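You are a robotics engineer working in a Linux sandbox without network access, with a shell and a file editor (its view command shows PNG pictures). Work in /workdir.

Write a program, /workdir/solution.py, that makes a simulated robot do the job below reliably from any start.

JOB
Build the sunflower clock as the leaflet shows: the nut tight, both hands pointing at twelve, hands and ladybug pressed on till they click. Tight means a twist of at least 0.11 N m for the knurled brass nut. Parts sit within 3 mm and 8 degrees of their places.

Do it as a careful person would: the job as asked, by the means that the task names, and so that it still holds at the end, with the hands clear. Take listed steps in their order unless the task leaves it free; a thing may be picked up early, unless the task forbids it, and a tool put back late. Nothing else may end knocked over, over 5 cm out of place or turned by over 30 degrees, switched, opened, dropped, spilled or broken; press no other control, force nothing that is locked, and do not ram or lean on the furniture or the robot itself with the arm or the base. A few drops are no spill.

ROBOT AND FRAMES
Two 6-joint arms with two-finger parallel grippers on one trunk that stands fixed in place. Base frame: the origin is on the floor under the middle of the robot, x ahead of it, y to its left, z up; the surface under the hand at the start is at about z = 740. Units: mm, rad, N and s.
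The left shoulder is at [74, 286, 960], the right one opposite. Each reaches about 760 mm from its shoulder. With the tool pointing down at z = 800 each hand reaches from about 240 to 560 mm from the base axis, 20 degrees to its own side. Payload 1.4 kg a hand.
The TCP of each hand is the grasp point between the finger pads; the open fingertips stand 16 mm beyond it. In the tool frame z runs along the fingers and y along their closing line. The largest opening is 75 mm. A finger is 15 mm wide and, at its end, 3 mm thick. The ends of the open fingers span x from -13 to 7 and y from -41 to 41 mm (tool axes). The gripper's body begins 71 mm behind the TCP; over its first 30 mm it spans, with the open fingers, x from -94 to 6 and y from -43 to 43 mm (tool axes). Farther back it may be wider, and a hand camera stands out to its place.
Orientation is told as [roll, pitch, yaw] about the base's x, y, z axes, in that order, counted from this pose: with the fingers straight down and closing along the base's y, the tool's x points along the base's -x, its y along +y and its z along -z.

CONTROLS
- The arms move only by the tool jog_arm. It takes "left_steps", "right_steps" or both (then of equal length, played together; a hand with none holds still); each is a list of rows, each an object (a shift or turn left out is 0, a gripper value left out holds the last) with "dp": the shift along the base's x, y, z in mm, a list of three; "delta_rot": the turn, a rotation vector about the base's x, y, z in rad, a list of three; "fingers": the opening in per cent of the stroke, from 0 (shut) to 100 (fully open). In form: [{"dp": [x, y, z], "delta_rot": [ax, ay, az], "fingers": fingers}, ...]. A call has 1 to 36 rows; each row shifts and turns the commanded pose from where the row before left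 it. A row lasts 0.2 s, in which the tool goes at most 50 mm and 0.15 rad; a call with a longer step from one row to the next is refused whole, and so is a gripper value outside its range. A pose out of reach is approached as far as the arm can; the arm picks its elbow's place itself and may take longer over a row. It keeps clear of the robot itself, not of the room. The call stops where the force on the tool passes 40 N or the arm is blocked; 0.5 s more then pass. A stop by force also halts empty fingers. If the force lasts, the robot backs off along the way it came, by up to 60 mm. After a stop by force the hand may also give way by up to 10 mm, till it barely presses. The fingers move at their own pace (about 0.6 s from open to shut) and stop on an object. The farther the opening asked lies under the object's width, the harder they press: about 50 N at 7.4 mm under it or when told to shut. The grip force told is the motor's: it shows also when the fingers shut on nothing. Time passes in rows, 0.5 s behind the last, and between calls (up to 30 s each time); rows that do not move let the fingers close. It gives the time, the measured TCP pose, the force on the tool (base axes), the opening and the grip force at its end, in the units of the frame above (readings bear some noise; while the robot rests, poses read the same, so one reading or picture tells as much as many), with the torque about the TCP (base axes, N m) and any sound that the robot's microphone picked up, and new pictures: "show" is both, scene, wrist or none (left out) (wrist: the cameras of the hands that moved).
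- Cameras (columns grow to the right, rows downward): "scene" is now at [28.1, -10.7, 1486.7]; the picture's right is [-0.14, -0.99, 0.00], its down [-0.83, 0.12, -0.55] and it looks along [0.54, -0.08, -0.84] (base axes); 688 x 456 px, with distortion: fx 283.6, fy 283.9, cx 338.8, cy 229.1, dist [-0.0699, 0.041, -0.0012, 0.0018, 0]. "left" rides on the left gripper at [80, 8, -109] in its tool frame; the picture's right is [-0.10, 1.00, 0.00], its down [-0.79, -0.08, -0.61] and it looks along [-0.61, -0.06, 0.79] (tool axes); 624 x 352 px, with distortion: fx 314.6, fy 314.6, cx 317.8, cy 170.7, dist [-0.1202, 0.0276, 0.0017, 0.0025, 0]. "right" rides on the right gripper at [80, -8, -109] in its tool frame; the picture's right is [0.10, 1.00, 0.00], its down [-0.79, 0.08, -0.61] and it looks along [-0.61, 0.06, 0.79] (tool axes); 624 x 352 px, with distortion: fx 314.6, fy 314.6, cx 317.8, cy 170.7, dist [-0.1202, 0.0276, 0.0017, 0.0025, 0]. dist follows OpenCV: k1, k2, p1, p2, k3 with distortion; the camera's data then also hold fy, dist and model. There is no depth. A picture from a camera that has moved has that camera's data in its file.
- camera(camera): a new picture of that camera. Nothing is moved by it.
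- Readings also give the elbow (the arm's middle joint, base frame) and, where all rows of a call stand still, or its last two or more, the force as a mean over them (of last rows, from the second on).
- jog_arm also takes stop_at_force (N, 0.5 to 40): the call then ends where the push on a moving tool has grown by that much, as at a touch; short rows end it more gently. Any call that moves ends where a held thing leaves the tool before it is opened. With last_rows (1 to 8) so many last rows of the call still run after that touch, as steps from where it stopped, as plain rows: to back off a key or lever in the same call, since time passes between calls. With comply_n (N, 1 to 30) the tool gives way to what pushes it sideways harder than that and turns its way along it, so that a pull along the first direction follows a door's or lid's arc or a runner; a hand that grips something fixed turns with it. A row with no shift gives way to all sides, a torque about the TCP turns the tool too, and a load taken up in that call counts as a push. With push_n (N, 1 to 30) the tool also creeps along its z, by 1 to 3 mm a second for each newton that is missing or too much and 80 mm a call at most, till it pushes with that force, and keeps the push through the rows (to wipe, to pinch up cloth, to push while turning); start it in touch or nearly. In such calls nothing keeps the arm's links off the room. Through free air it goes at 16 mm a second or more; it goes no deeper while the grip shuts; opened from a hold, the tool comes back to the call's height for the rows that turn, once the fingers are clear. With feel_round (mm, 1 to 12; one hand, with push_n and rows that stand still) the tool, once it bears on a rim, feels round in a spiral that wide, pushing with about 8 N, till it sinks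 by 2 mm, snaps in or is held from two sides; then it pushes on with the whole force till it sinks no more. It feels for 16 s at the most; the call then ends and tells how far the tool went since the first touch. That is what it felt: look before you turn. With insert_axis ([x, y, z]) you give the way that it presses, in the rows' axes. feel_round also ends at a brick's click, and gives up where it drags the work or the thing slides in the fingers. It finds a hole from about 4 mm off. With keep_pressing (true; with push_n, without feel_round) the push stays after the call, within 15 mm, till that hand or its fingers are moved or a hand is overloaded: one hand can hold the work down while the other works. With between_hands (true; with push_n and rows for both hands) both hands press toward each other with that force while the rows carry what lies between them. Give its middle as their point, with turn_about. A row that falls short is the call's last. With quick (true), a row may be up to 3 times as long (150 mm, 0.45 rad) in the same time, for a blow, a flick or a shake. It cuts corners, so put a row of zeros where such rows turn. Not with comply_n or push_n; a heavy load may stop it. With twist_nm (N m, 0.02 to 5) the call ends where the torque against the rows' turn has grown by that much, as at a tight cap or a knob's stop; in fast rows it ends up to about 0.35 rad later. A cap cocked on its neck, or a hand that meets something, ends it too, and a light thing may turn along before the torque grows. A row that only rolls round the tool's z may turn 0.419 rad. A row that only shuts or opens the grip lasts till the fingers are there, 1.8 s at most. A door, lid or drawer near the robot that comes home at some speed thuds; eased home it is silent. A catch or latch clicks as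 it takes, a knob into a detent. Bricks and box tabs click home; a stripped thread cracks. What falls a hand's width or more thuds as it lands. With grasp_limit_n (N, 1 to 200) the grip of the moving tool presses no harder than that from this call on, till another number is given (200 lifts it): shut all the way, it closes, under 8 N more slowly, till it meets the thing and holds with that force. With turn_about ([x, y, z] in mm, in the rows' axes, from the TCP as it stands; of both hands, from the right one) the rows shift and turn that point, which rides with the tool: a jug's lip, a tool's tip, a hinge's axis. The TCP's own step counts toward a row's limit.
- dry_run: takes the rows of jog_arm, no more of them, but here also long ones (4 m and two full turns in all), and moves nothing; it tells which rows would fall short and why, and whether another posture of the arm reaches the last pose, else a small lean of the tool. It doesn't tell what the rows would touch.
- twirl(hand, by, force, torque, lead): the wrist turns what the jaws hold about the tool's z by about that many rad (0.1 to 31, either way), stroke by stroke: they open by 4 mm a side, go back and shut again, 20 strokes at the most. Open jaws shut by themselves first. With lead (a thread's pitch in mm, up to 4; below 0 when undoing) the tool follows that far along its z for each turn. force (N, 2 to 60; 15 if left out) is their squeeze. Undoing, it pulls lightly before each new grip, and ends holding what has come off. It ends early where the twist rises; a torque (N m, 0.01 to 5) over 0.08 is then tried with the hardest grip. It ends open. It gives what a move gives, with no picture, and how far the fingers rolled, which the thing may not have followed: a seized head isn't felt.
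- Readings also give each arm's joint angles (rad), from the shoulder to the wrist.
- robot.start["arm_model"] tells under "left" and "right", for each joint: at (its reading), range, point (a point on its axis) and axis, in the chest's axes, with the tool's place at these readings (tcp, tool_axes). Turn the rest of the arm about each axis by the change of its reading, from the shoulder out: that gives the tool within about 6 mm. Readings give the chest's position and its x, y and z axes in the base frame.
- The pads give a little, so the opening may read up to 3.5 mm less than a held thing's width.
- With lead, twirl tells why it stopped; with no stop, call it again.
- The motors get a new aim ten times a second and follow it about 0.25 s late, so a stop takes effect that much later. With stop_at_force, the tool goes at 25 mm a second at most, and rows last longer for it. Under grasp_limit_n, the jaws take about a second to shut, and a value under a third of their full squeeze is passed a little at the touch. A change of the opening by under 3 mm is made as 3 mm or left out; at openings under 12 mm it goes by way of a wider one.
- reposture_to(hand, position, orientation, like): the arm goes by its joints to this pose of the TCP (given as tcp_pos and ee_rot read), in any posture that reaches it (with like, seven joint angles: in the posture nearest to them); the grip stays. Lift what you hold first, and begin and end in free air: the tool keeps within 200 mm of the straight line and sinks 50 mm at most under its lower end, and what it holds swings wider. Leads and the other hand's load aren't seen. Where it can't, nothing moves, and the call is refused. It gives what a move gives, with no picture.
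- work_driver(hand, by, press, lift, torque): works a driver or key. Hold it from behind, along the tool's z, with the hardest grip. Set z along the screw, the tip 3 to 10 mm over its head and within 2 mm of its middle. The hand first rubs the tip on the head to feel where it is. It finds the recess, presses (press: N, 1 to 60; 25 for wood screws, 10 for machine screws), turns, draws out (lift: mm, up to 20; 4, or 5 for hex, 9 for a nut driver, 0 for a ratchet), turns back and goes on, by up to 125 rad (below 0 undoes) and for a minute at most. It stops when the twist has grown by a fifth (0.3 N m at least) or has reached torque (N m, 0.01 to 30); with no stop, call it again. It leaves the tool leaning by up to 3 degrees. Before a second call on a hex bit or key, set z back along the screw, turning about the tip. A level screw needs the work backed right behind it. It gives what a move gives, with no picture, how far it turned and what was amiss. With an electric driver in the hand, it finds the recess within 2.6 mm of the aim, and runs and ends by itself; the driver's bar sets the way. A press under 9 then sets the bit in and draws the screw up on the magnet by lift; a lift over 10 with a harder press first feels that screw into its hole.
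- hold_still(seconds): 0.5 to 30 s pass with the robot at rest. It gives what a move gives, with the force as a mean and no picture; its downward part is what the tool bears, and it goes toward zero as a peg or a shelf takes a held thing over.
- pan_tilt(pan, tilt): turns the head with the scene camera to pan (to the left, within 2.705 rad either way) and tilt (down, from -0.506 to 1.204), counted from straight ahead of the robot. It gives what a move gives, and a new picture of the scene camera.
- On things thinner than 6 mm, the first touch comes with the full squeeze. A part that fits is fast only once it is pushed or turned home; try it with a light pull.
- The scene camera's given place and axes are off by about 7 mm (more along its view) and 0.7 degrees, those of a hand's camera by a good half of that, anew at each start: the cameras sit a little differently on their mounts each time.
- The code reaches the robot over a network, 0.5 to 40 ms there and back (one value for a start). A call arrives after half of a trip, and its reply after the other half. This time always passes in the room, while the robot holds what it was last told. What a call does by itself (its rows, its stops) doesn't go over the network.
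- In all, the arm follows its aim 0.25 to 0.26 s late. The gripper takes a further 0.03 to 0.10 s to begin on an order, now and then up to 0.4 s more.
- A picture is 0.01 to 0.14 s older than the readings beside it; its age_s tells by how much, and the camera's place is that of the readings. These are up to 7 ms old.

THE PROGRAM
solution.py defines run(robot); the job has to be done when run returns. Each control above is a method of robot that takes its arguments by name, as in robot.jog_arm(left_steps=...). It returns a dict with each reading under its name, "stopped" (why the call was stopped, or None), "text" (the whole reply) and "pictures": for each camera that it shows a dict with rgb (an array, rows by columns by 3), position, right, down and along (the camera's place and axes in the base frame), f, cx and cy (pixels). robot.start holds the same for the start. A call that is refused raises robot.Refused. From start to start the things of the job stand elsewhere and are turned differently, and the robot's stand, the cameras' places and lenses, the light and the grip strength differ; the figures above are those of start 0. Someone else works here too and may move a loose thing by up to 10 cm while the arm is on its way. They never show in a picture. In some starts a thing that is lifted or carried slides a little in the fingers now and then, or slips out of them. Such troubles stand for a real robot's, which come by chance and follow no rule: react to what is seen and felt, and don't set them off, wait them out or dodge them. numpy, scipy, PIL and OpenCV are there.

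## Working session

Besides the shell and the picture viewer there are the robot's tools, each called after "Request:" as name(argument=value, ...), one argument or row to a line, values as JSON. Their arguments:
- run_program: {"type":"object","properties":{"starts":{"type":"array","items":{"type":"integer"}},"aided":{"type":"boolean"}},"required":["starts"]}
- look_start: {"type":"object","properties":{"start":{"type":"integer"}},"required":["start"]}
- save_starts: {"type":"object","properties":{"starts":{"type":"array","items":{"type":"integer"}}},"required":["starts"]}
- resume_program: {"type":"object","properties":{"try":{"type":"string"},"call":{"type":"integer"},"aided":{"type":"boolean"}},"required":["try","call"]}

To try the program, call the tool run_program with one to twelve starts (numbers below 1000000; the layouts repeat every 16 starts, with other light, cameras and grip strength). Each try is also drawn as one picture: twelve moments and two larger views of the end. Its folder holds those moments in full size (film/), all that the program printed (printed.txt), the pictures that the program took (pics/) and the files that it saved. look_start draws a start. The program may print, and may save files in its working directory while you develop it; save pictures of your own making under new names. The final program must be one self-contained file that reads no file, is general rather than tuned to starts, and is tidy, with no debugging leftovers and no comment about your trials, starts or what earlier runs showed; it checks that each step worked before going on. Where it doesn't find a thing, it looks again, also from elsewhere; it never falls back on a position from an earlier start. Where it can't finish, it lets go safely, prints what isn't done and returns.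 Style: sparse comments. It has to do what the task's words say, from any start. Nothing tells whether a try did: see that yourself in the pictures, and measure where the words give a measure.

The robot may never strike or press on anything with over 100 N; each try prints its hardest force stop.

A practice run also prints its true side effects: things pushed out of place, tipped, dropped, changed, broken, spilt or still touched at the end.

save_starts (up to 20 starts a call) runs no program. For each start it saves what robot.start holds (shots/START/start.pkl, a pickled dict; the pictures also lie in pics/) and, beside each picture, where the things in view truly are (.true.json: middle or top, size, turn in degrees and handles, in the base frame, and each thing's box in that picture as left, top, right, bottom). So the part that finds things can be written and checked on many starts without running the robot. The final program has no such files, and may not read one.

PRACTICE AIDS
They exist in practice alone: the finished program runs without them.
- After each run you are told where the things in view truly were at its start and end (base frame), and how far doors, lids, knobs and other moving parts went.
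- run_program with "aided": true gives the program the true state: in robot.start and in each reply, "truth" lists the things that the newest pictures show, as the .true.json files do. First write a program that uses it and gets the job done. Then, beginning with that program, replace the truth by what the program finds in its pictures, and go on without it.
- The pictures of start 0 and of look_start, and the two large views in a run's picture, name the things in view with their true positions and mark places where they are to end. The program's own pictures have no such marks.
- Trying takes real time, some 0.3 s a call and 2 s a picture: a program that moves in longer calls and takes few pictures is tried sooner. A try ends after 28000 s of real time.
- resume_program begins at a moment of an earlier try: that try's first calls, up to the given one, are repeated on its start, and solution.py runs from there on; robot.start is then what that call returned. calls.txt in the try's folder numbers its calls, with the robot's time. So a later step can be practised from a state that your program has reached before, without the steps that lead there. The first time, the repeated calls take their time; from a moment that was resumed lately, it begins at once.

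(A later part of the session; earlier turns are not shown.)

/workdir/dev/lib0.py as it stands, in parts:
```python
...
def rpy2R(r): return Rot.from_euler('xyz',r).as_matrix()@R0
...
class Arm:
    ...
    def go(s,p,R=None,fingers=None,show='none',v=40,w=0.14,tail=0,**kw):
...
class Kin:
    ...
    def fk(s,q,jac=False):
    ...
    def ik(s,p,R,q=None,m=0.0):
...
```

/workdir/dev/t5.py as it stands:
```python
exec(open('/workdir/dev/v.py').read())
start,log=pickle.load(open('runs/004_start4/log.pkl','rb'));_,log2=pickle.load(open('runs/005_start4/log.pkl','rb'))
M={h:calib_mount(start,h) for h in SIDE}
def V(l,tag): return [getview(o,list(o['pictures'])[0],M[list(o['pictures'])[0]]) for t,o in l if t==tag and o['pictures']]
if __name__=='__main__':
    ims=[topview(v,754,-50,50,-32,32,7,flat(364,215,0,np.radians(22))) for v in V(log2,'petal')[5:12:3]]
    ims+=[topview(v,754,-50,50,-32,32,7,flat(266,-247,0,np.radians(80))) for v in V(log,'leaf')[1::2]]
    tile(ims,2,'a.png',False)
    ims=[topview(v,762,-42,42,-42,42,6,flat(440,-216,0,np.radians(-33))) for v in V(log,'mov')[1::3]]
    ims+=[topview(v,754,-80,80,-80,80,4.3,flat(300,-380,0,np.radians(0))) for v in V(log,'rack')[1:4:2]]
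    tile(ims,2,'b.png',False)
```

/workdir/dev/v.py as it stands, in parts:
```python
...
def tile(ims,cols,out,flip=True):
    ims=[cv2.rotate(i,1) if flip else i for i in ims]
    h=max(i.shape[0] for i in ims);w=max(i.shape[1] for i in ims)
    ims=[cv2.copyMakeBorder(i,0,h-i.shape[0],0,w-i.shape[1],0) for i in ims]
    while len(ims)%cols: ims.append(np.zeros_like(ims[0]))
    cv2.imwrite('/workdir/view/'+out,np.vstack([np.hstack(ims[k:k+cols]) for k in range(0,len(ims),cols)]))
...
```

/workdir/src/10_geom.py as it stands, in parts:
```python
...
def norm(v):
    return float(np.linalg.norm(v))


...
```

View /workdir/start0/pics/000_scene.png

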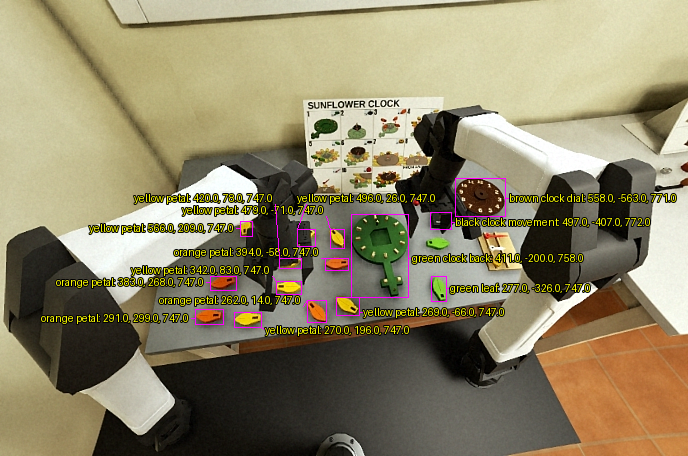

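```bash
cd /workdir && cat > dev/t7.py <<'E'
__name__='x';exec(open('/workdir/dev/t5.py').read())
print([(i,t) for i,(t,o) in enumerate(log)])
vs=V(log2,'leaflet')
tile([cv2.resize(v.raw[:,:,::-1],None,fx=1.2,fy=1.2,interpolation=cv2.INTER_CUBIC) for v in vs],2,'a.png')
vs=V(log,'bug')+V(log,'small')+V(log,'rack')
tile([v.raw[:,:,::-1] for v in vs],3,'b.png')
E
python3 dev/t7.py
```

```text
[(0, 'back'), (1, 'back'), (2, 'back'), (3, 'back'), (4, 'back'), (5, 'stem'), (6, 'stem'), (7, 'stem'), (8, 'stem'), (9, 'stem'), (10, 'stem'), (11, 'leaf'), (12, 'leaf'), (13, 'leaf'), (14, 'leaf'), (15, 'leaf'), (16, 'leaf'), (17, 'mov'), (18, 'mov'), (19, 'mov'), (20, 'mov'), (21, 'mov'), (22, 'dial'), (23, 'dial'), (24, 'dial'), (25, 'dial'), (26, 'rack'), (27, 'rack'), (28, 'rack'), (29, 'rack'), (30, 'rack'), (31, 'rack'), (32, 'bug'), (33, 'small'), (34, 'small'), (35, 'small'), (36, 'small'), (37, 'small'), (38, 'small'), (39, 'small'), (40, 'small'), (41, 'small'), (42, 'small'), (43, 'small'), (44, 'small'), (45, 'small'), (46, 'small'), (47, 'small'), (48, 'small'), (49, 'small'), (50, 'small'), (51, 'small'), (52, 'small'), (53, 'small'), (54, 'small'), (55, 'small'), (56, 'small'), (57, 'small'), (58, 'small'), (59, 'small'), (60, 'small'), (61, 'small'), (62, 'small'), (63, 'small'), (64, 'small'), (65, 'small'), (66, 'small'), (67, 'small'), (68, 'small'), (69, 'small'), (70, 'small'), (71, 'small'), (72, 'small'), (73, 'small'), (74, 'small'), (75, 'small'), (76, 'small'), (77, 'small'), (78, 'small'), (79, 'small'), (80, 'small'), (81, 'small')]
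```

View /workdir/view/a.png

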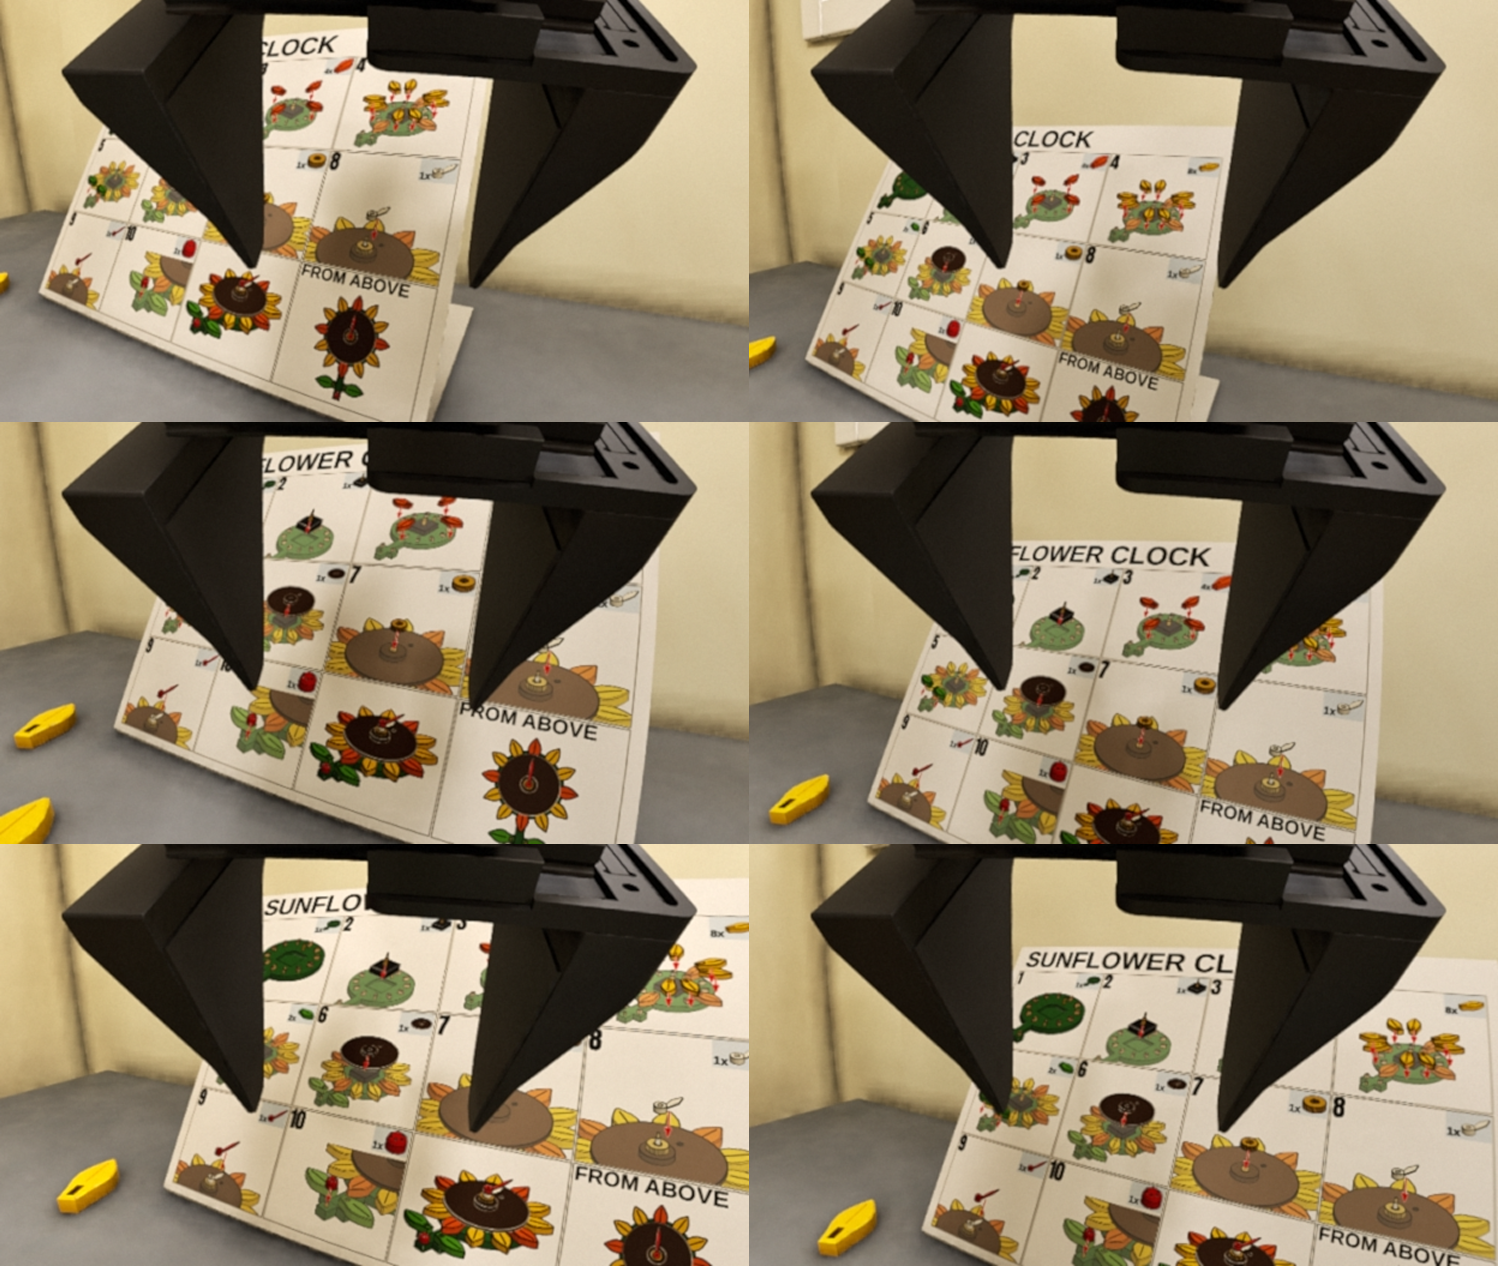

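```bash
cd /workdir && cat > dev/t7.py <<'E'
__name__='x';exec(open('/workdir/dev/t5.py').read())
vs=V(log2,'leaflet')
ims=[cv2.rotate(v.raw[:,:,::-1],1) for v in vs]
a=[ims[0][230:352,90:380],ims[2][180:302,130:420],ims[4][230:352,230:520]]
tile([cv2.resize(i,None,fx=4,fy=4,interpolation=cv2.INTER_CUBIC) for i in a],1,'a.png',False)
vs=V(log,'small')
print(len(vs))
tile([v.raw[:,:,::-1] for v in (vs+V(log,'bug')+V(log,'rack'))[:9]],3,'b.png')
E
python3 dev/t7.py
```

```text
17
```

View /workdir/view/a.png

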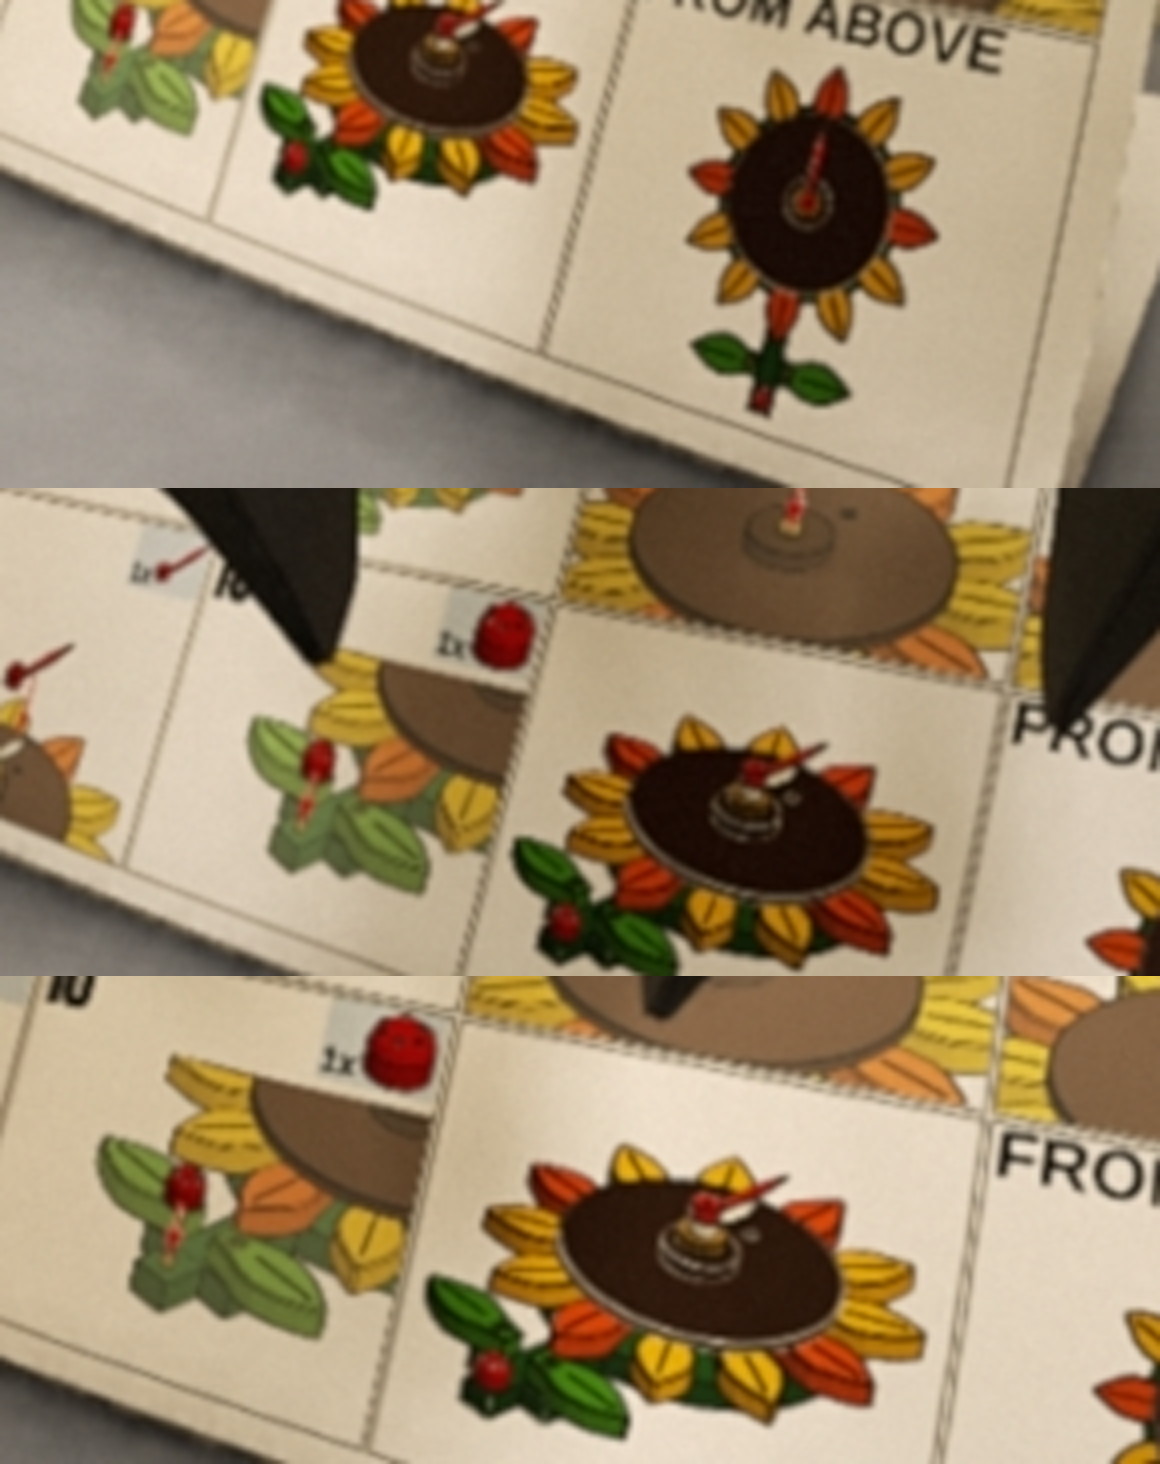

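View /workdir/view/b.png

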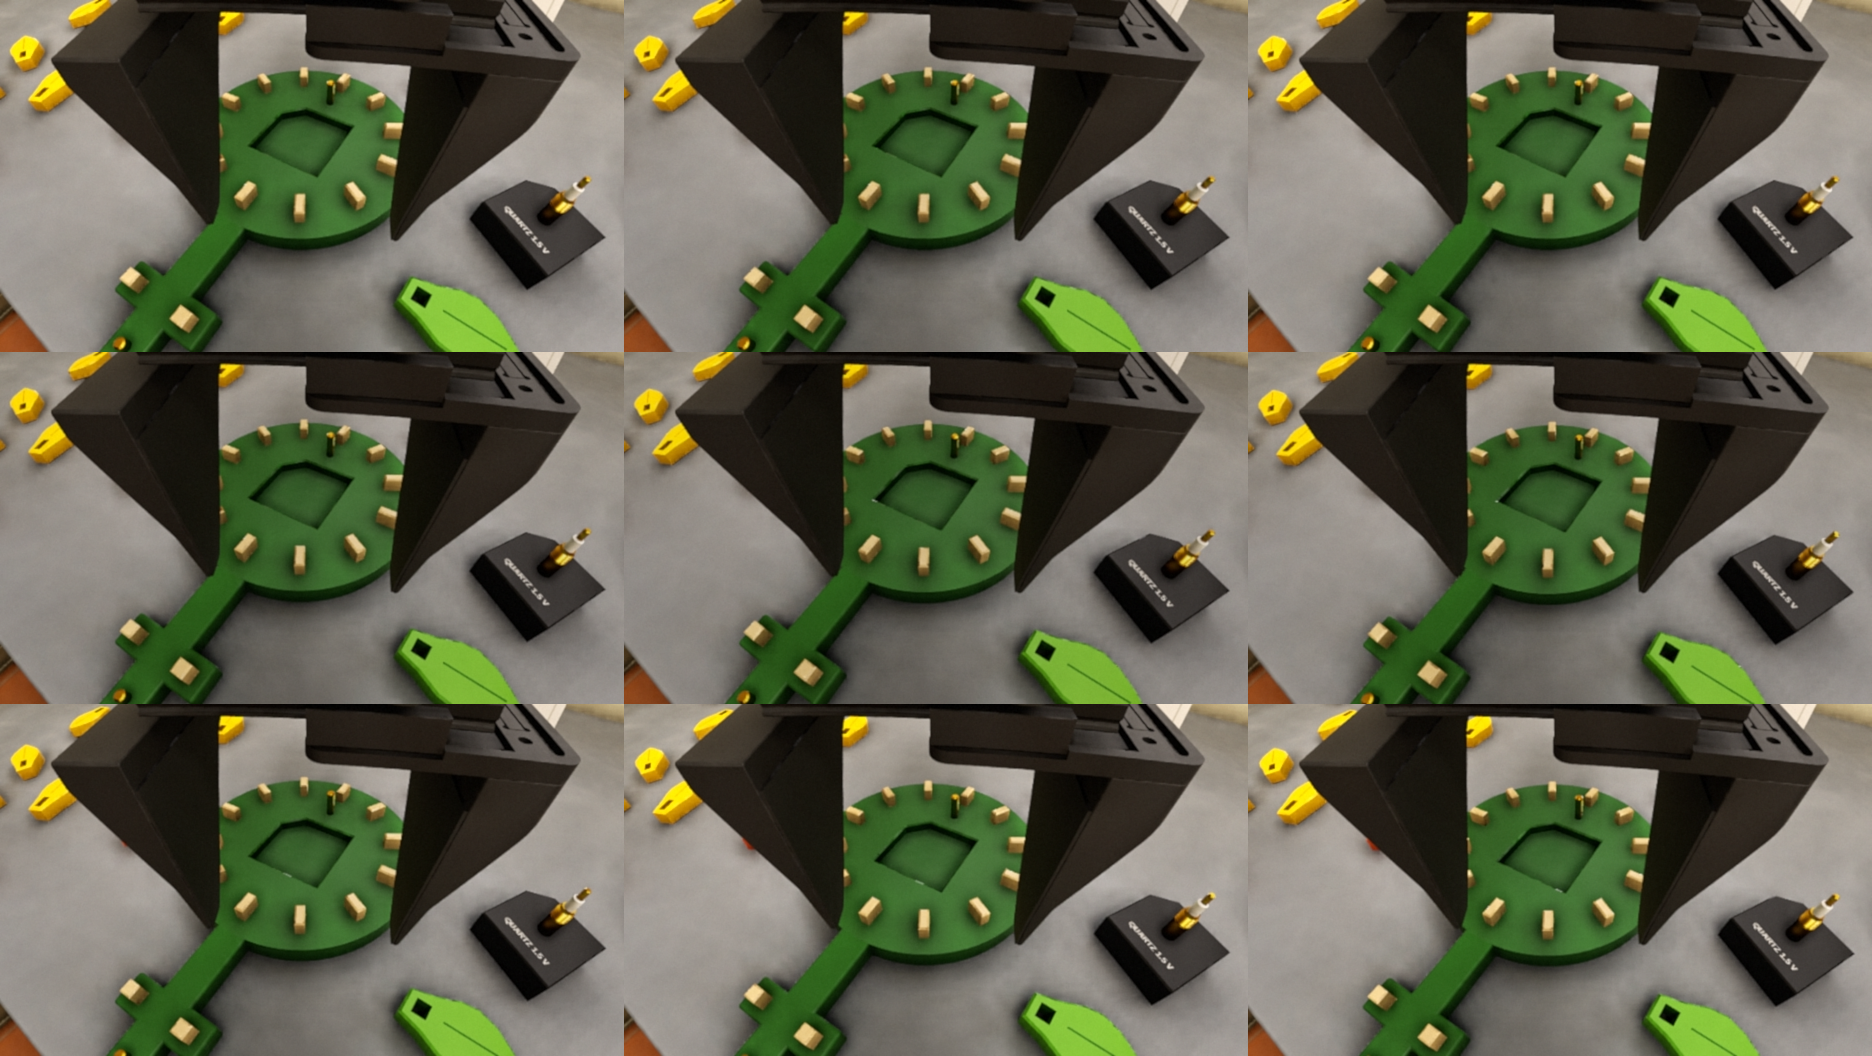

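```bash
cd /workdir && cat > dev/t7.py <<'E'
__name__='x';exec(open('/workdir/dev/t5.py').read())
vs=V(log,'rack')+V(log,'bug')+V(log,'dial')[:2]
tile([v.raw[:,:,::-1] for v in vs],3,'b.png')
E
python3 dev/t7.py
```

```text
(no output)
```

View /workdir/view/b.png

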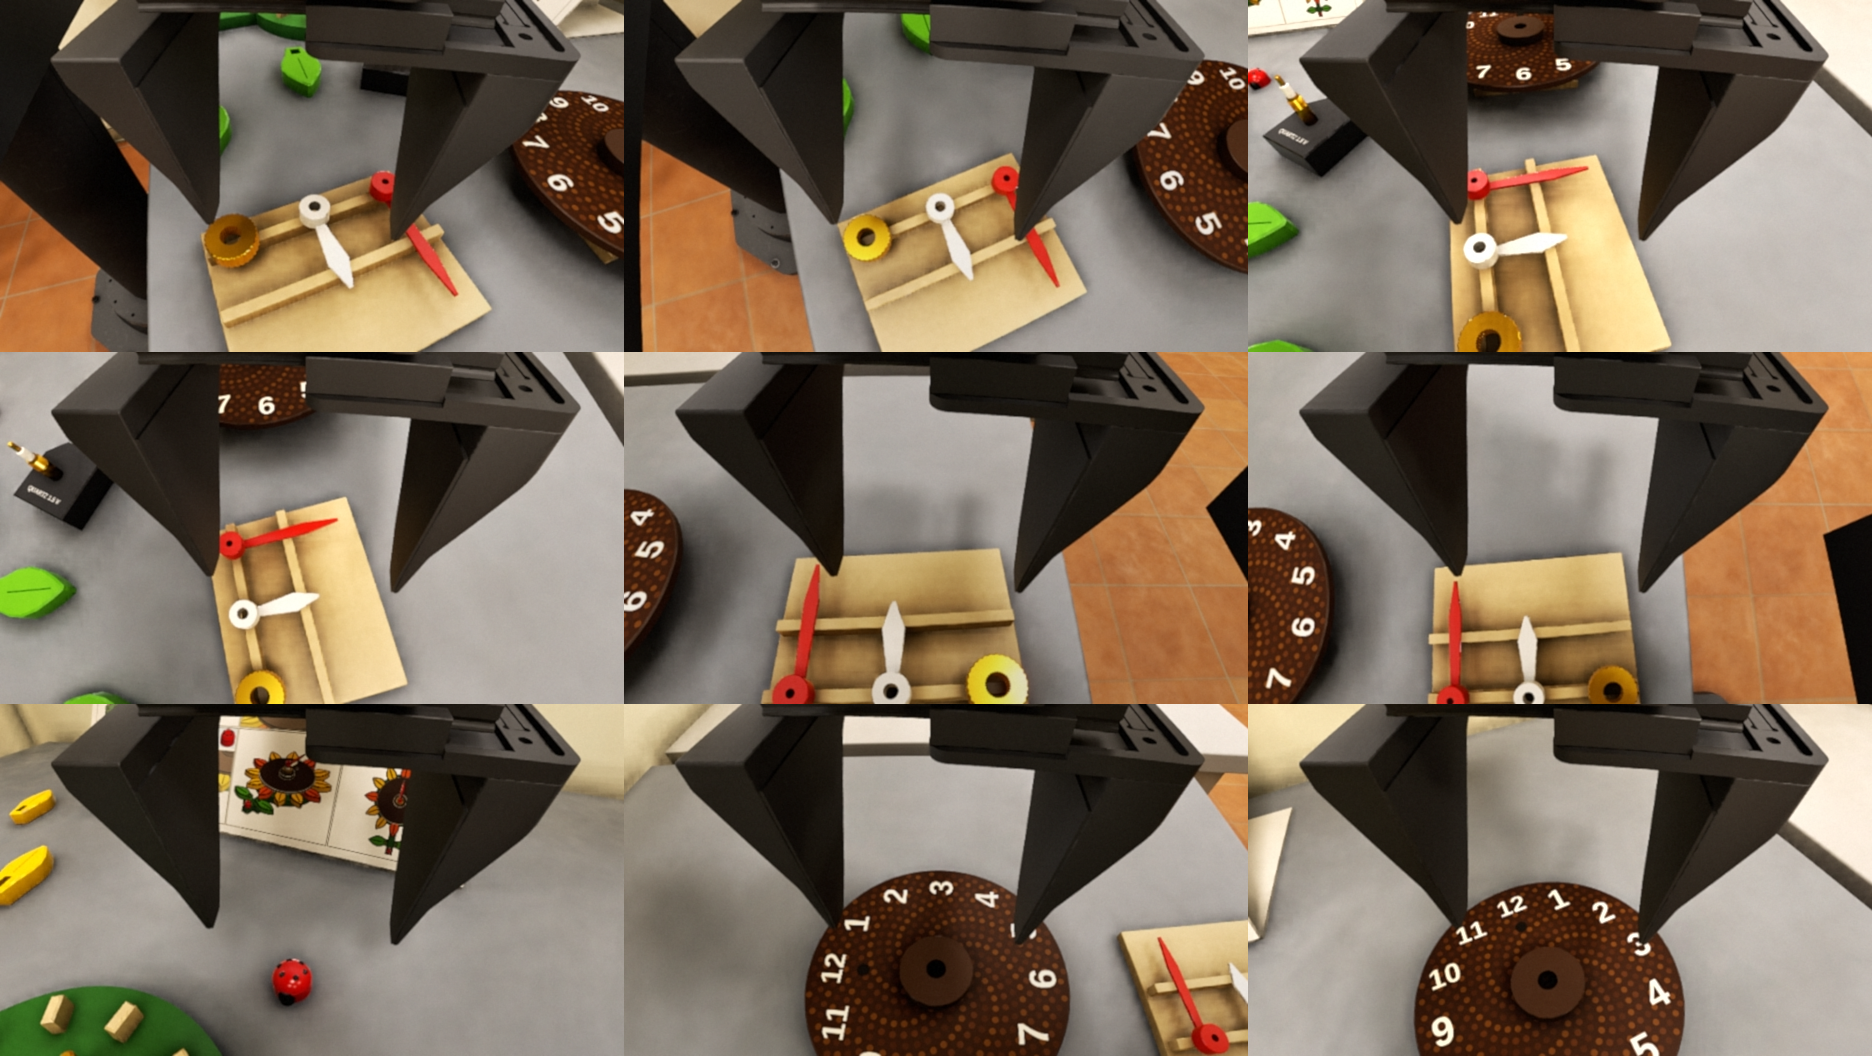

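```bash
cd /workdir && ls shots/0 shots/0/pics && python3 - <<'E'
import json,glob,numpy as np
for s in range(16):
    seen={}
    for f in glob.glob(f'shots/{s}/**/*.true.json',recursive=True):
        j=json.load(open(f))
        if s==0 and 'scene' in f: print(str(j)[:600])
        things=j if isinstance(j,list) else j.get('things')
        for t in things:
            p=t.get('middle') or t.get('top')
            seen[(t['name'],tuple(p))]=t
    out=[]
    for (n,p),t in seen.items():
        dl=np.hypot(p[0]-60,p[1]-300);dr=np.hypot(p[0]-60,p[1]+300)
        out.append((n.split()[-1],int(min(dl,dr)),p))
    pet=sorted(d for n,d,p in out if n=='petal')
    print(s,'petals',pet,[(n,d,p[:2]) for n,d,p in out if n!='petal'])
E
```

```text
shots/0:
pics
start.pkl

shots/0/pics:
000_left.json
000_left.png
000_left.true.json
000_right.json
000_right.png
000_right.true.json
000_scene.json
000_scene.png
000_scene.true.json
{'time_s': 0.0, 'things': [{'name': 'green clock back', 'centre': [411.0, -200.0, 758.0], 'size': [172.0, 270.0, 37.0], 'yaw': -90.0, 'tilt': 0, 'foot_top_z': [740.0, 777.0], 'box': [351, 214, 408, 297]}, {'name': 'black clock movement', 'centre': [497.0, -407.0, 772.0], 'size': [56.0, 56.0, 64.0], 'yaw': -102.0, 'tilt': 0, 'foot_top_z': [740.0, 804.0], 'box': [430, 212, 451, 229]}, {'name': 'orange petal', 'centre': [262.0, 14.0, 747.0], 'size': [66.0, 33.0, 15.0], 'yaw': -147.0, 'tilt': 0, 'foot_top_z': [740.0, 755.0], 'box': [307, 300, 326, 322]}, {'name': 'yellow petal', 'centre': [269.0, Traceback (most recent call last):
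  File "<stdin>", line 10, in <module>
TypeError: 'NoneType' object is not iterable
```

```bash
cd /workdir && python3 - <<'E'
import json,glob,numpy as np
for s in range(16):
    seen={}
    for f in glob.glob(f'shots/{s}/**/*.true.json',recursive=True):
        j=json.load(open(f))
        for t in j['things']:
            p=t.get('centre')
            if p is None: print(t);continue
            seen[(t['name'],tuple(p))]=t
    out=[]
    for (n,p),t in seen.items():
        dl=np.hypot(p[0]-60,p[1]-300);dr=np.hypot(p[0]-60,p[1]+300)
        out.append((n.split()[-1],int(min(dl,dr)),tuple(int(x) for x in p),t['yaw']))
    pet=sorted(d for n,d,p,y in out if n=='petal')
    print(s,'petals',pet,[(n,d,p[:2],int(y)) for n,d,p,y in out if n!='petal'])
E
```

```text
0 petals [231, 234, 313, 324, 350, 355, 412, 422, 477, 514, 514, 621] [('back', 364, (411, -200), -90), ('movement', 449, (497, -407), -102), ('dial', 563, (558, -563), -114), ('leaf', 218, (277, -326), -2)]
1 petals [274, 288, 344, 358, 379, 380, 468, 479, 509, 548, 589, 600] [('back', 337, (380, -193), -90), ('movement', 505, (555, -401), 110), ('dial', 545, (514, -603), -96), ('leaf', 243, (283, -399), -115)]
2 petals [206, 280, 284, 298, 363, 390, 393, 475, 520, 524, 571, 618] [('back', 403, (411, -100), -90), ('movement', 390, (450, -322), 133), ('dial', 558, (589, -478), -101), ('leaf', 230, (290, -297), -107)]
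3 petals [211, 266, 330, 348, 371, 422, 444, 477, 528, 551, 602, 615] [('back', 357, (405, -208), -89), ('movement', 390, (438, -396), -90), ('dial', 556, (544, -575), -122), ('leaf', 260, (281, -438), 52)]
4 petals [220, 245, 252, 315, 321, 328, 382, 425, 452, 521, 527] [('back', 405, (377, -47), -88), ('movement', 389, (440, -216), -123), ('dial', 468, (521, -382), -91), ('leaf', 212, (266, -247), 80), ('leaf', 316, (357, -190), -94)]
5 petals [208, 251, 314, 317, 342, 384, 385, 459, 462, 464, 478, 565] [('back', 437, (409, -36), -89), ('movement', 378, (428, -211), -122), ('dial', 509, (562, -387), -123), ('leaf', 245, (281, -194), -102)]
6 petals [268, 316, 319, 339, 354, 472, 477, 482, 617, 642, 644, 653] [('back', 441, (441, -76), -99), ('movement', 555, (614, -254), 96), ('dial', 585, (618, -476), -99), ('leaf', 288, (347, -267), -150)]
7 petals [314, 335, 383, 389, 398, 451, 452, 528, 564, 621, 637, 678] [('back', 427, (446, -117), -107), ('movement', 421, (478, -354), -77), ('dial', 544, (570, -491), -93), ('leaf', 271, (329, -335), 138)]
8 petals [306, 313, 393, 409, 438, 446, 485, 496, 584, 594, 632, 693] [('back', 479, (485, -78), -90), ('movement', 473, (531, -255), -69), ('dial', 625, (675, -415), -80), ('leaf', 316, (375, -266), -25)]
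9 petals [344, 372, 398, 403, 443, 478, 512, 556, 591, 654, 688] [('back', 548, (570, -98), 73), ('movement', 470, (530, -312), -98), ('dial', 641, (688, -430), -80), ('leaf', 317, (377, -304), -56), ('leaf', 394, (454, -296), -93)]
10 petals [257, 297, 344, 351, 395, 451, 475, 475, 533, 539, 637, 657] [('back', 448, (461, -100), -90), ('movement', 625, (663, -135), 135), ('dial', 610, (649, -461), -86), ('leaf', 266, (313, -383), 152)]
11 petals [334, 353, 375, 430, 433, 507, 521, 522, 528, 604, 612, 687] [('back', 493, (511, -100), -90), ('movement', 470, (530, -318), -119), ('dial', 570, (604, -471), -92), ('leaf', 282, (331, -219), -68)]
12 petals [263, 273, 288, 342, 387, 387, 387, 454, 464, 472, 557, 571] [('back', 508, (509, -62), -5), ('movement', 460, (518, -255), -96), ('dial', 540, (587, -419), -106), ('leaf', 276, (293, -151), -170)]
13 petals [287, 359, 394, 402, 461, 510, 541, 552, 557, 587, 630, 638] [('back', 413, (440, -137), -91), ('movement', 436, (496, -278), -91), ('dial', 543, (578, -463), -71), ('leaf', 258, (318, -299), -15)]
14 petals [261, 311, 345, 373, 397, 415, 451, 454, 514, 558, 601, 630] [('back', 428, (461, -150), -90), ('movement', 423, (480, -355), -20), ('dial', 576, (596, -513), -88), ('leaf', 269, (317, -380), 162)]
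15 petals [346, 350, 353, 408, 438, 458, 476, 498, 519, 579, 599, 681] [('back', 469, (505, -150), -89), ('movement', 560, (620, -298), -130), ('dial', 705, (747, -462), -119), ('leaf', 331, (391, -318), -71)]
```

```bash
cd /workdir && python3 - <<'E'
import pickle,numpy as np
s=pickle.load(open('shots/4/start.pkl','rb'))
print(s.keys());print(s['text'][:1500]);print(s['arm_model']['right']);print({k:v for k,v in s['pictures']['right'].items() if k!='rgb'})
_,log=pickle.load(open('runs/004_start4/log.pkl','rb'))
o=log[3][1];print({k:v for k,v in o.items() if k!='pictures'})
E
cat > solution.py <<'E'
import sys,pickle; sys.path.insert(0,'/workdir/dev')
from lib0 import *
def run(robot):
    L=Arm(robot,'left');A=Arm(robot,'right')
    log=[]
    k=Kin(robot.start,'right')
    L.go([300,400,950],rpy2R([0,0,0]))
    st=dict(p=A.p.copy(),R=A.R.copy())
    def toq(q,tag,show='none',n=1,tail=2,**kw):
        p,R=k.fk(q);d=p-st['p'];rv=Rot.from_matrix(R@st['R'].T).as_rotvec()
        n=int(max(n,np.ceil(np.linalg.norm(d)/40),np.ceil(np.linalg.norm(rv)/.14)))
        o=robot.jog_arm(right_steps=[{'dp':list(d/n),'delta_rot':list(rv/n)}]*n+[{}]*tail,show=show,**kw)
        st.update(p=p,R=R);o=dict(o);o.pop('truth',None);o['cmd']=q.copy();log.append((tag,o));return o
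    q0=k.ik(np.array([385,-70,815.]),rpy2R([0,0,0.3]))
    toq(q0,'go','wrist')
    tri=np.r_[np.arange(1,9),np.arange(7,-9,-1),np.arange(-7,1)]/8
    amp=[.025,.025,.025,.08,.08,.08]
    for j in range(6):
        for a in tri:
            toq(q0+np.eye(6)[j]*a*amp[j],'j%d'%j,'wrist')
    pickle.dump((robot.start,log),open('log.pkl','wb'))
E
```

```text
dict_keys(['stopped', 'text', 't', 'left_tcp_pos', 'left_ee_rot', 'left_contact_force', 'left_moment', 'left_width', 'left_grip_force', 'left_joint angles', 'left_elbow', 'right_tcp_pos', 'right_ee_rot', 'right_contact_force', 'right_moment', 'right_width', 'right_grip_force', 'right_joint angles', 'right_elbow', 'chest position', 'chest axes', 'head pan, tilt', 'pictures', 'arm_model'])
t: 0.0
left_tcp_pos: [305.5, 134.1, 959.1]
left_ee_rot: [-0.01, 0.0, -0.002]
left_contact_force: [-0.9, -0.2, -0.5]
left_moment: [-0.03, 0.02, 0.02]
left_width: 74.9
left_grip_force: 0.1
left_joint angles: [0.517, 0.232, 0.0, 1.648, 1.255, 1.562, 0.515]
left_elbow: [130.2, 260.0, 1217.1]
right_tcp_pos: [277.3, -443.3, 957.2]
right_ee_rot: [-0.011, 0.005, -0.002]
right_contact_force: [0.1, 0.1, 0.6]
right_moment: [0.02, -0.02, 0.0]
right_width: 74.9
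right_grip_force: 0.0
right_joint angles: [-0.496, 0.103, 0.0, 1.808, 1.23, 1.581, -0.494]
right_elbow: [102.0, -321.9, 1222.9]
chest position: [0.1, -0.0, 960.0]
chest axes: [[1.0, 0.0, 0.0], [0.0, 1.0, 0.0], [0.0, 0.0, 1.0]]
head pan, tilt: [0.192, 1.11]
{'at': [-0.49602, 0.1035, 0.0, 1.80799, 1.23028, 1.58197, -0.49428], 'range': [[-2.58309, 3.01942], [-1.53589, 2.05949], [0.0, 0.0], [0.03491, 3.05433], [-1.53589, 1.53589], [0.03491, 3.10669], [-2.05949, 2.05949]], 'point': [[60.0, -300.0, -40.9], [77.6, -309.5, 0.0], [77.6, -309.5, 0.0], [101.6, -322.5, 262.6], [322.3, -441.9, 237.3], [357.0, -460.7, 163.3], [322.1, -442.3, 128.0]], 'axis': [[0.0, 0.0, 1.0], [0.4759, 0.8795, 0.0], [0.0, 0.0, 0.0], [0.4759, 0.8795, 0.0], [0.4759, 0.8795, 0.0], [-0.8795, 0.4759, 0.0001], [-0.0054, -0.0097, -0.9999]], 'slides': [False, False, False, False, False, False, False], 'tcp': [277.4, -443.5, -2.7], 'tool_axes': [[-1.0, 0.0018, 0.0053], [0.0017, 1.0, -0.0097], [-0.0054, -0.0097, -0.9999]]}
{'position': array([ 198.7, -450.2, 1066.7]), 'right': array([-0.0967,  0.9953, -0.0107]), 'down': array([0.7908, 0.0833, 0.6064]), 'along': array([ 0.6045,  0.0502, -0.7951]), 'f': 314.6, 'cx': 317.8, 'cy': 170.7, 'fy': 314.6, 'dist': array([-0.1202,  0.0276,  0.0017,  0.0025,  0.    ]), 'model': 'radial', 'age_s': 0.096}
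{'stopped': None, 'text': "t: 12.3\nleft_tcp_pos: [298.9, 450.6, 979.3]\nleft_ee_rot: [0.007, -0.004, 0.003]\nleft_contact_force: [-2.2, -0.3, -1.6]\nleft_mean force: [-1.15, -0.67, -0.5]\nleft_moment: [0.06, 0.01, 0.03]\nleft_width: 74.9\nleft_grip_force: 0.1\nleft_joint angles: [-0.487, 0.178, 0.0, 1.634, 1.323, 1.576, -0.483]\nleft_elbow: [119.0, 330.9, 1219.9]\nright_tcp_pos: [428.1, -47.5, 834.1]\nright_ee_rot: [0.009, -0.002, 0.899]\nright_contact_force: [1.6, 1.3, 0.6]\nright_mean force: [1.92, 1.04, -0.34]\nright_moment: [-0.01, -0.02, 0.01]\nright_width: 74.9\nright_grip_force: 0.0\nright_joint angles: [0.625, 0.977, 0.0, 0.965, 1.199, 1.562, -0.274]\nright_elbow: [253.9, -160.1, 1108.0]\nright joints allow a turn about the tool's z of: [2.443, -1.745]\nchest position: [0.1, -0.0, 960.0]\nchest axes: [[1.0, 0.0, 0.0], [0.0, 1.0, 0.0], [0.0, 0.0, 1.0]]\nhead pan, tilt: [0.192, 1.11]", 't': 12.3, 'left_tcp_pos': [298.9, 450.6, 979.3], 'left_ee_rot': [0.007, -0.004, 0.003], 'left_contact_force': [-2.2, -0.3, -1.6], 'left_mean force': [-1.15, -0.67, -0.5], 'left_moment': [0.06, 0.01, 0.03], 'left_width': 74.9, 'left_grip_force': 0.1, 'left_joint angles': [-0.487, 0.178, 0.0, 1.634, 1.323, 1.576, -0.483], 'left_elbow': [119.0, 330.9, 1219.9], 'right_tcp_pos': [428.1, -47.5, 834.1], 'right_ee_rot': [0.009, -0.002, 0.899], 'right_contact_force': [1.6, 1.3, 0.6], 'right_mean force': [1.92, 1.04, -0.34], 'right_moment': [-0.01, -0.02, 0.01], 'right_width': 74.9, 'right_grip_force': 0.0, 'right_joint angles': [0.625, 0.977, 0.0, 0.965, 1.199, 1.562, -0.274], 'right_elbow': [253.9, -160.1, 1108.0], "right joints allow a turn about the tool's z of": [2.443, -1.745], 'chest position': [0.1, -0.0, 960.0], 'chest axes': [[1.0, 0.0, 0.0], [0.0, 1.0, 0.0], [0.0, 0.0, 1.0]], 'head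 pan, tilt': [0.192, 1.11], 'truth': [{'name': 'green clock back', 'centre': [377.0, -47.0, 758.0], 'size': [172.0, 270.0, 37.0], 'yaw': -88.0, 'tilt': 0, 'foot_top_z': [740.0, 777.0]}, {'name': 'black clock movement', 'centre': [440.0, -216.0, 772.0], 'size': [56.0, 56.0, 64.0], 'yaw': -123.0, 'tilt': 0, 'foot_top_z': [740.0, 804.0]}, {'name': 'orange petal', 'centre': [254.0, 196.0, 747.0], 'size': [66.0, 33.0, 15.0], 'yaw': -89.0, 'tilt': 0, 'foot_top_z': [740.0, 755.0]}, {'name': 'yellow petal', 'centre': [380.0, 326.0, 747.0], 'size': [66.0, 33.0, 15.0], 'yaw': 63.0, 'tilt': 0, 'foot_top_z': [740.0, 755.0]}, {'name': 'yellow petal', 'centre': [483.0, 350.0, 747.0], 'size': [66.0, 33.0, 15.0], 'yaw': -170.0, 'tilt': 0, 'foot_top_z': [740.0, 755.0]}, {'name': 'orange petal', 'centre': [287.0, 393.0, 747.0], 'size': [66.0, 33.0, 15.0], 'yaw': -110.0, 'tilt': 0, 'foot_top_z': [740.0, 755.0]}, {'name': 'yellow petal', 'centre': [312.0, 303.0, 747.0], 'size': [66.0, 33.0, 15.0], 'yaw': 101.0, 'tilt': 0, 'foot_top_z': [740.0, 755.0]}, {'name': 'yellow petal', 'centre': [324.0, 495.0, 747.0], 'size': [66.0, 33.0, 15.0], 'yaw': 34.0, 'tilt': 0, 'foot_top_z': [740.0, 755.0]}, {'name': 'orange petal', 'centre': [389.0, 104.0, 747.0], 'size': [66.0, 33.0, 15.0], 'yaw': 30.0, 'tilt': 0, 'foot_top_z': [740.0, 755.0]}, {'name': 'yellow petal', 'centre': [558.0, 475.0, 747.0], 'size': [66.0, 33.0, 15.0], 'yaw': 78.0, 'tilt': 0, 'foot_top_z': [740.0, 755.0]}, {'name': 'orange petal', 'centre': [509.0, 241.0, 747.0], 'size': [66.0, 33.0, 15.0], 'yaw': -131.0, 'tilt': 0, 'foot_top_z': [740.0, 755.0]}, {'name': 'yellow petal', 'centre': [364.0, 215.0, 747.0], 'size': [66.0, 33.0, 15.0], 'yaw': 22.0, 'tilt': 0, 'foot_top_z': [740.0, 755.0]}, {'name': 'yellow petal', 'centre': [561.0, 154.0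, 747.0], 'size': [66.0, 33.0, 15.0], 'yaw': 20.0, 'tilt': 0, 'foot_top_z': [740.0, 755.0]}, {'name': 'brown clock dial', 'centre': [521.0, -382.0, 771.0], 'size': [156.0, 156.0, 15.0], 'yaw': -91.0, 'tilt': 0, 'foot_top_z': [764.0, 779.0]}, {'name': 'green leaf', 'centre': [266.0, -247.0, 747.0], 'size': [68.0, 36.0, 15.0], 'yaw': 80.0, 'tilt': 0, 'foot_top_z': [740.0, 755.0]}, {'name': 'green leaf', 'centre': [357.0, -190.0, 747.0], 'size': [68.0, 36.0, 15.0], 'yaw': -94.0, 'tilt': 0, 'foot_top_z': [740.0, 755.0]}]}
```

Request:
run_program(
  starts=[4],
  aided=true,
)

```text
start 4: the program ran to its end; ended at 225 s after 194 calls; force stops 0; side effects: none; picture: runs/006_start4/film.png
truly, at the start (base frame, mm): green clock back middle [377.0, -47.0, 758.0], turned -88.0 degrees; black clock movement middle [440.0, -216.0, 772.0], turned -123.0 degrees; orange petal middle [254.0, 196.0, 747.0], turned -89.0 degrees; yellow petal middle [380.0, 326.0, 747.0], turned 63.0 degrees; yellow petal middle [483.0, 350.0, 747.0], turned -170.0 degrees; orange petal middle [287.0, 393.0, 747.0], turned -110.0 degrees; yellow petal middle [312.0, 303.0, 747.0], turned 101.0 degrees; yellow petal middle [324.0, 495.0, 747.0], turned 34.0 degrees; orange petal middle [389.0, 104.0, 747.0], turned 30.0 degrees; yellow petal middle [558.0, 475.0, 747.0], turned 78.0 degrees; orange petal middle [509.0, 241.0, 747.0], turned -131.0 degrees; yellow petal middle [364.0, 215.0, 747.0], turned 22.0 degrees; yellow petal middle [561.0, 154.0, 747.0], turned 20.0 degrees; brown clock dial middle [521.0, -382.0, 771.0], turned -91.0 degrees; green leaf middle [266.0, -247.0, 747.0], turned 80.0 degrees; green leaf middle [357.0, -190.0, 747.0], turned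 -94.0 degrees
truly, at the end (base frame, mm): green clock back middle [377.0, -47.0, 758.0], turned -88.0 degrees; black clock movement middle [440.0, -216.0, 772.0], turned -123.0 degrees; orange petal middle [254.0, 196.0, 747.0], turned -89.0 degrees; yellow petal middle [380.0, 326.0, 747.0], turned 63.0 degrees; yellow petal middle [483.0, 350.0, 747.0], turned -170.0 degrees; orange petal middle [287.0, 393.0, 747.0], turned -110.0 degrees; yellow petal middle [312.0, 303.0, 747.0], turned 101.0 degrees; yellow petal middle [324.0, 495.0, 747.0], turned 34.0 degrees; orange petal middle [389.0, 104.0, 747.0], turned 30.0 degrees; yellow petal middle [658.0, 288.0, 747.0], turned 22.0 degrees; yellow petal middle [558.0, 475.0, 747.0], turned 78.0 degrees; orange petal middle [509.0, 241.0, 747.0], turned -131.0 degrees; yellow petal middle [364.0, 215.0, 747.0], turned 22.0 degrees; yellow petal middle [561.0, 154.0, 747.0], turned 20.0 degrees; brown clock dial middle [521.0, -382.0, 771.0], turned -91.0 degrees; green leaf middle [266.0, -247.0, 747.0], turned 80.0 degrees
left go [300 400 950] [0. 0. 0.] -> [296.  398.6 950. ] [0.004, 0.002, 0.003] [-1.7, -1.4, -1.3] None t 1.9
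```

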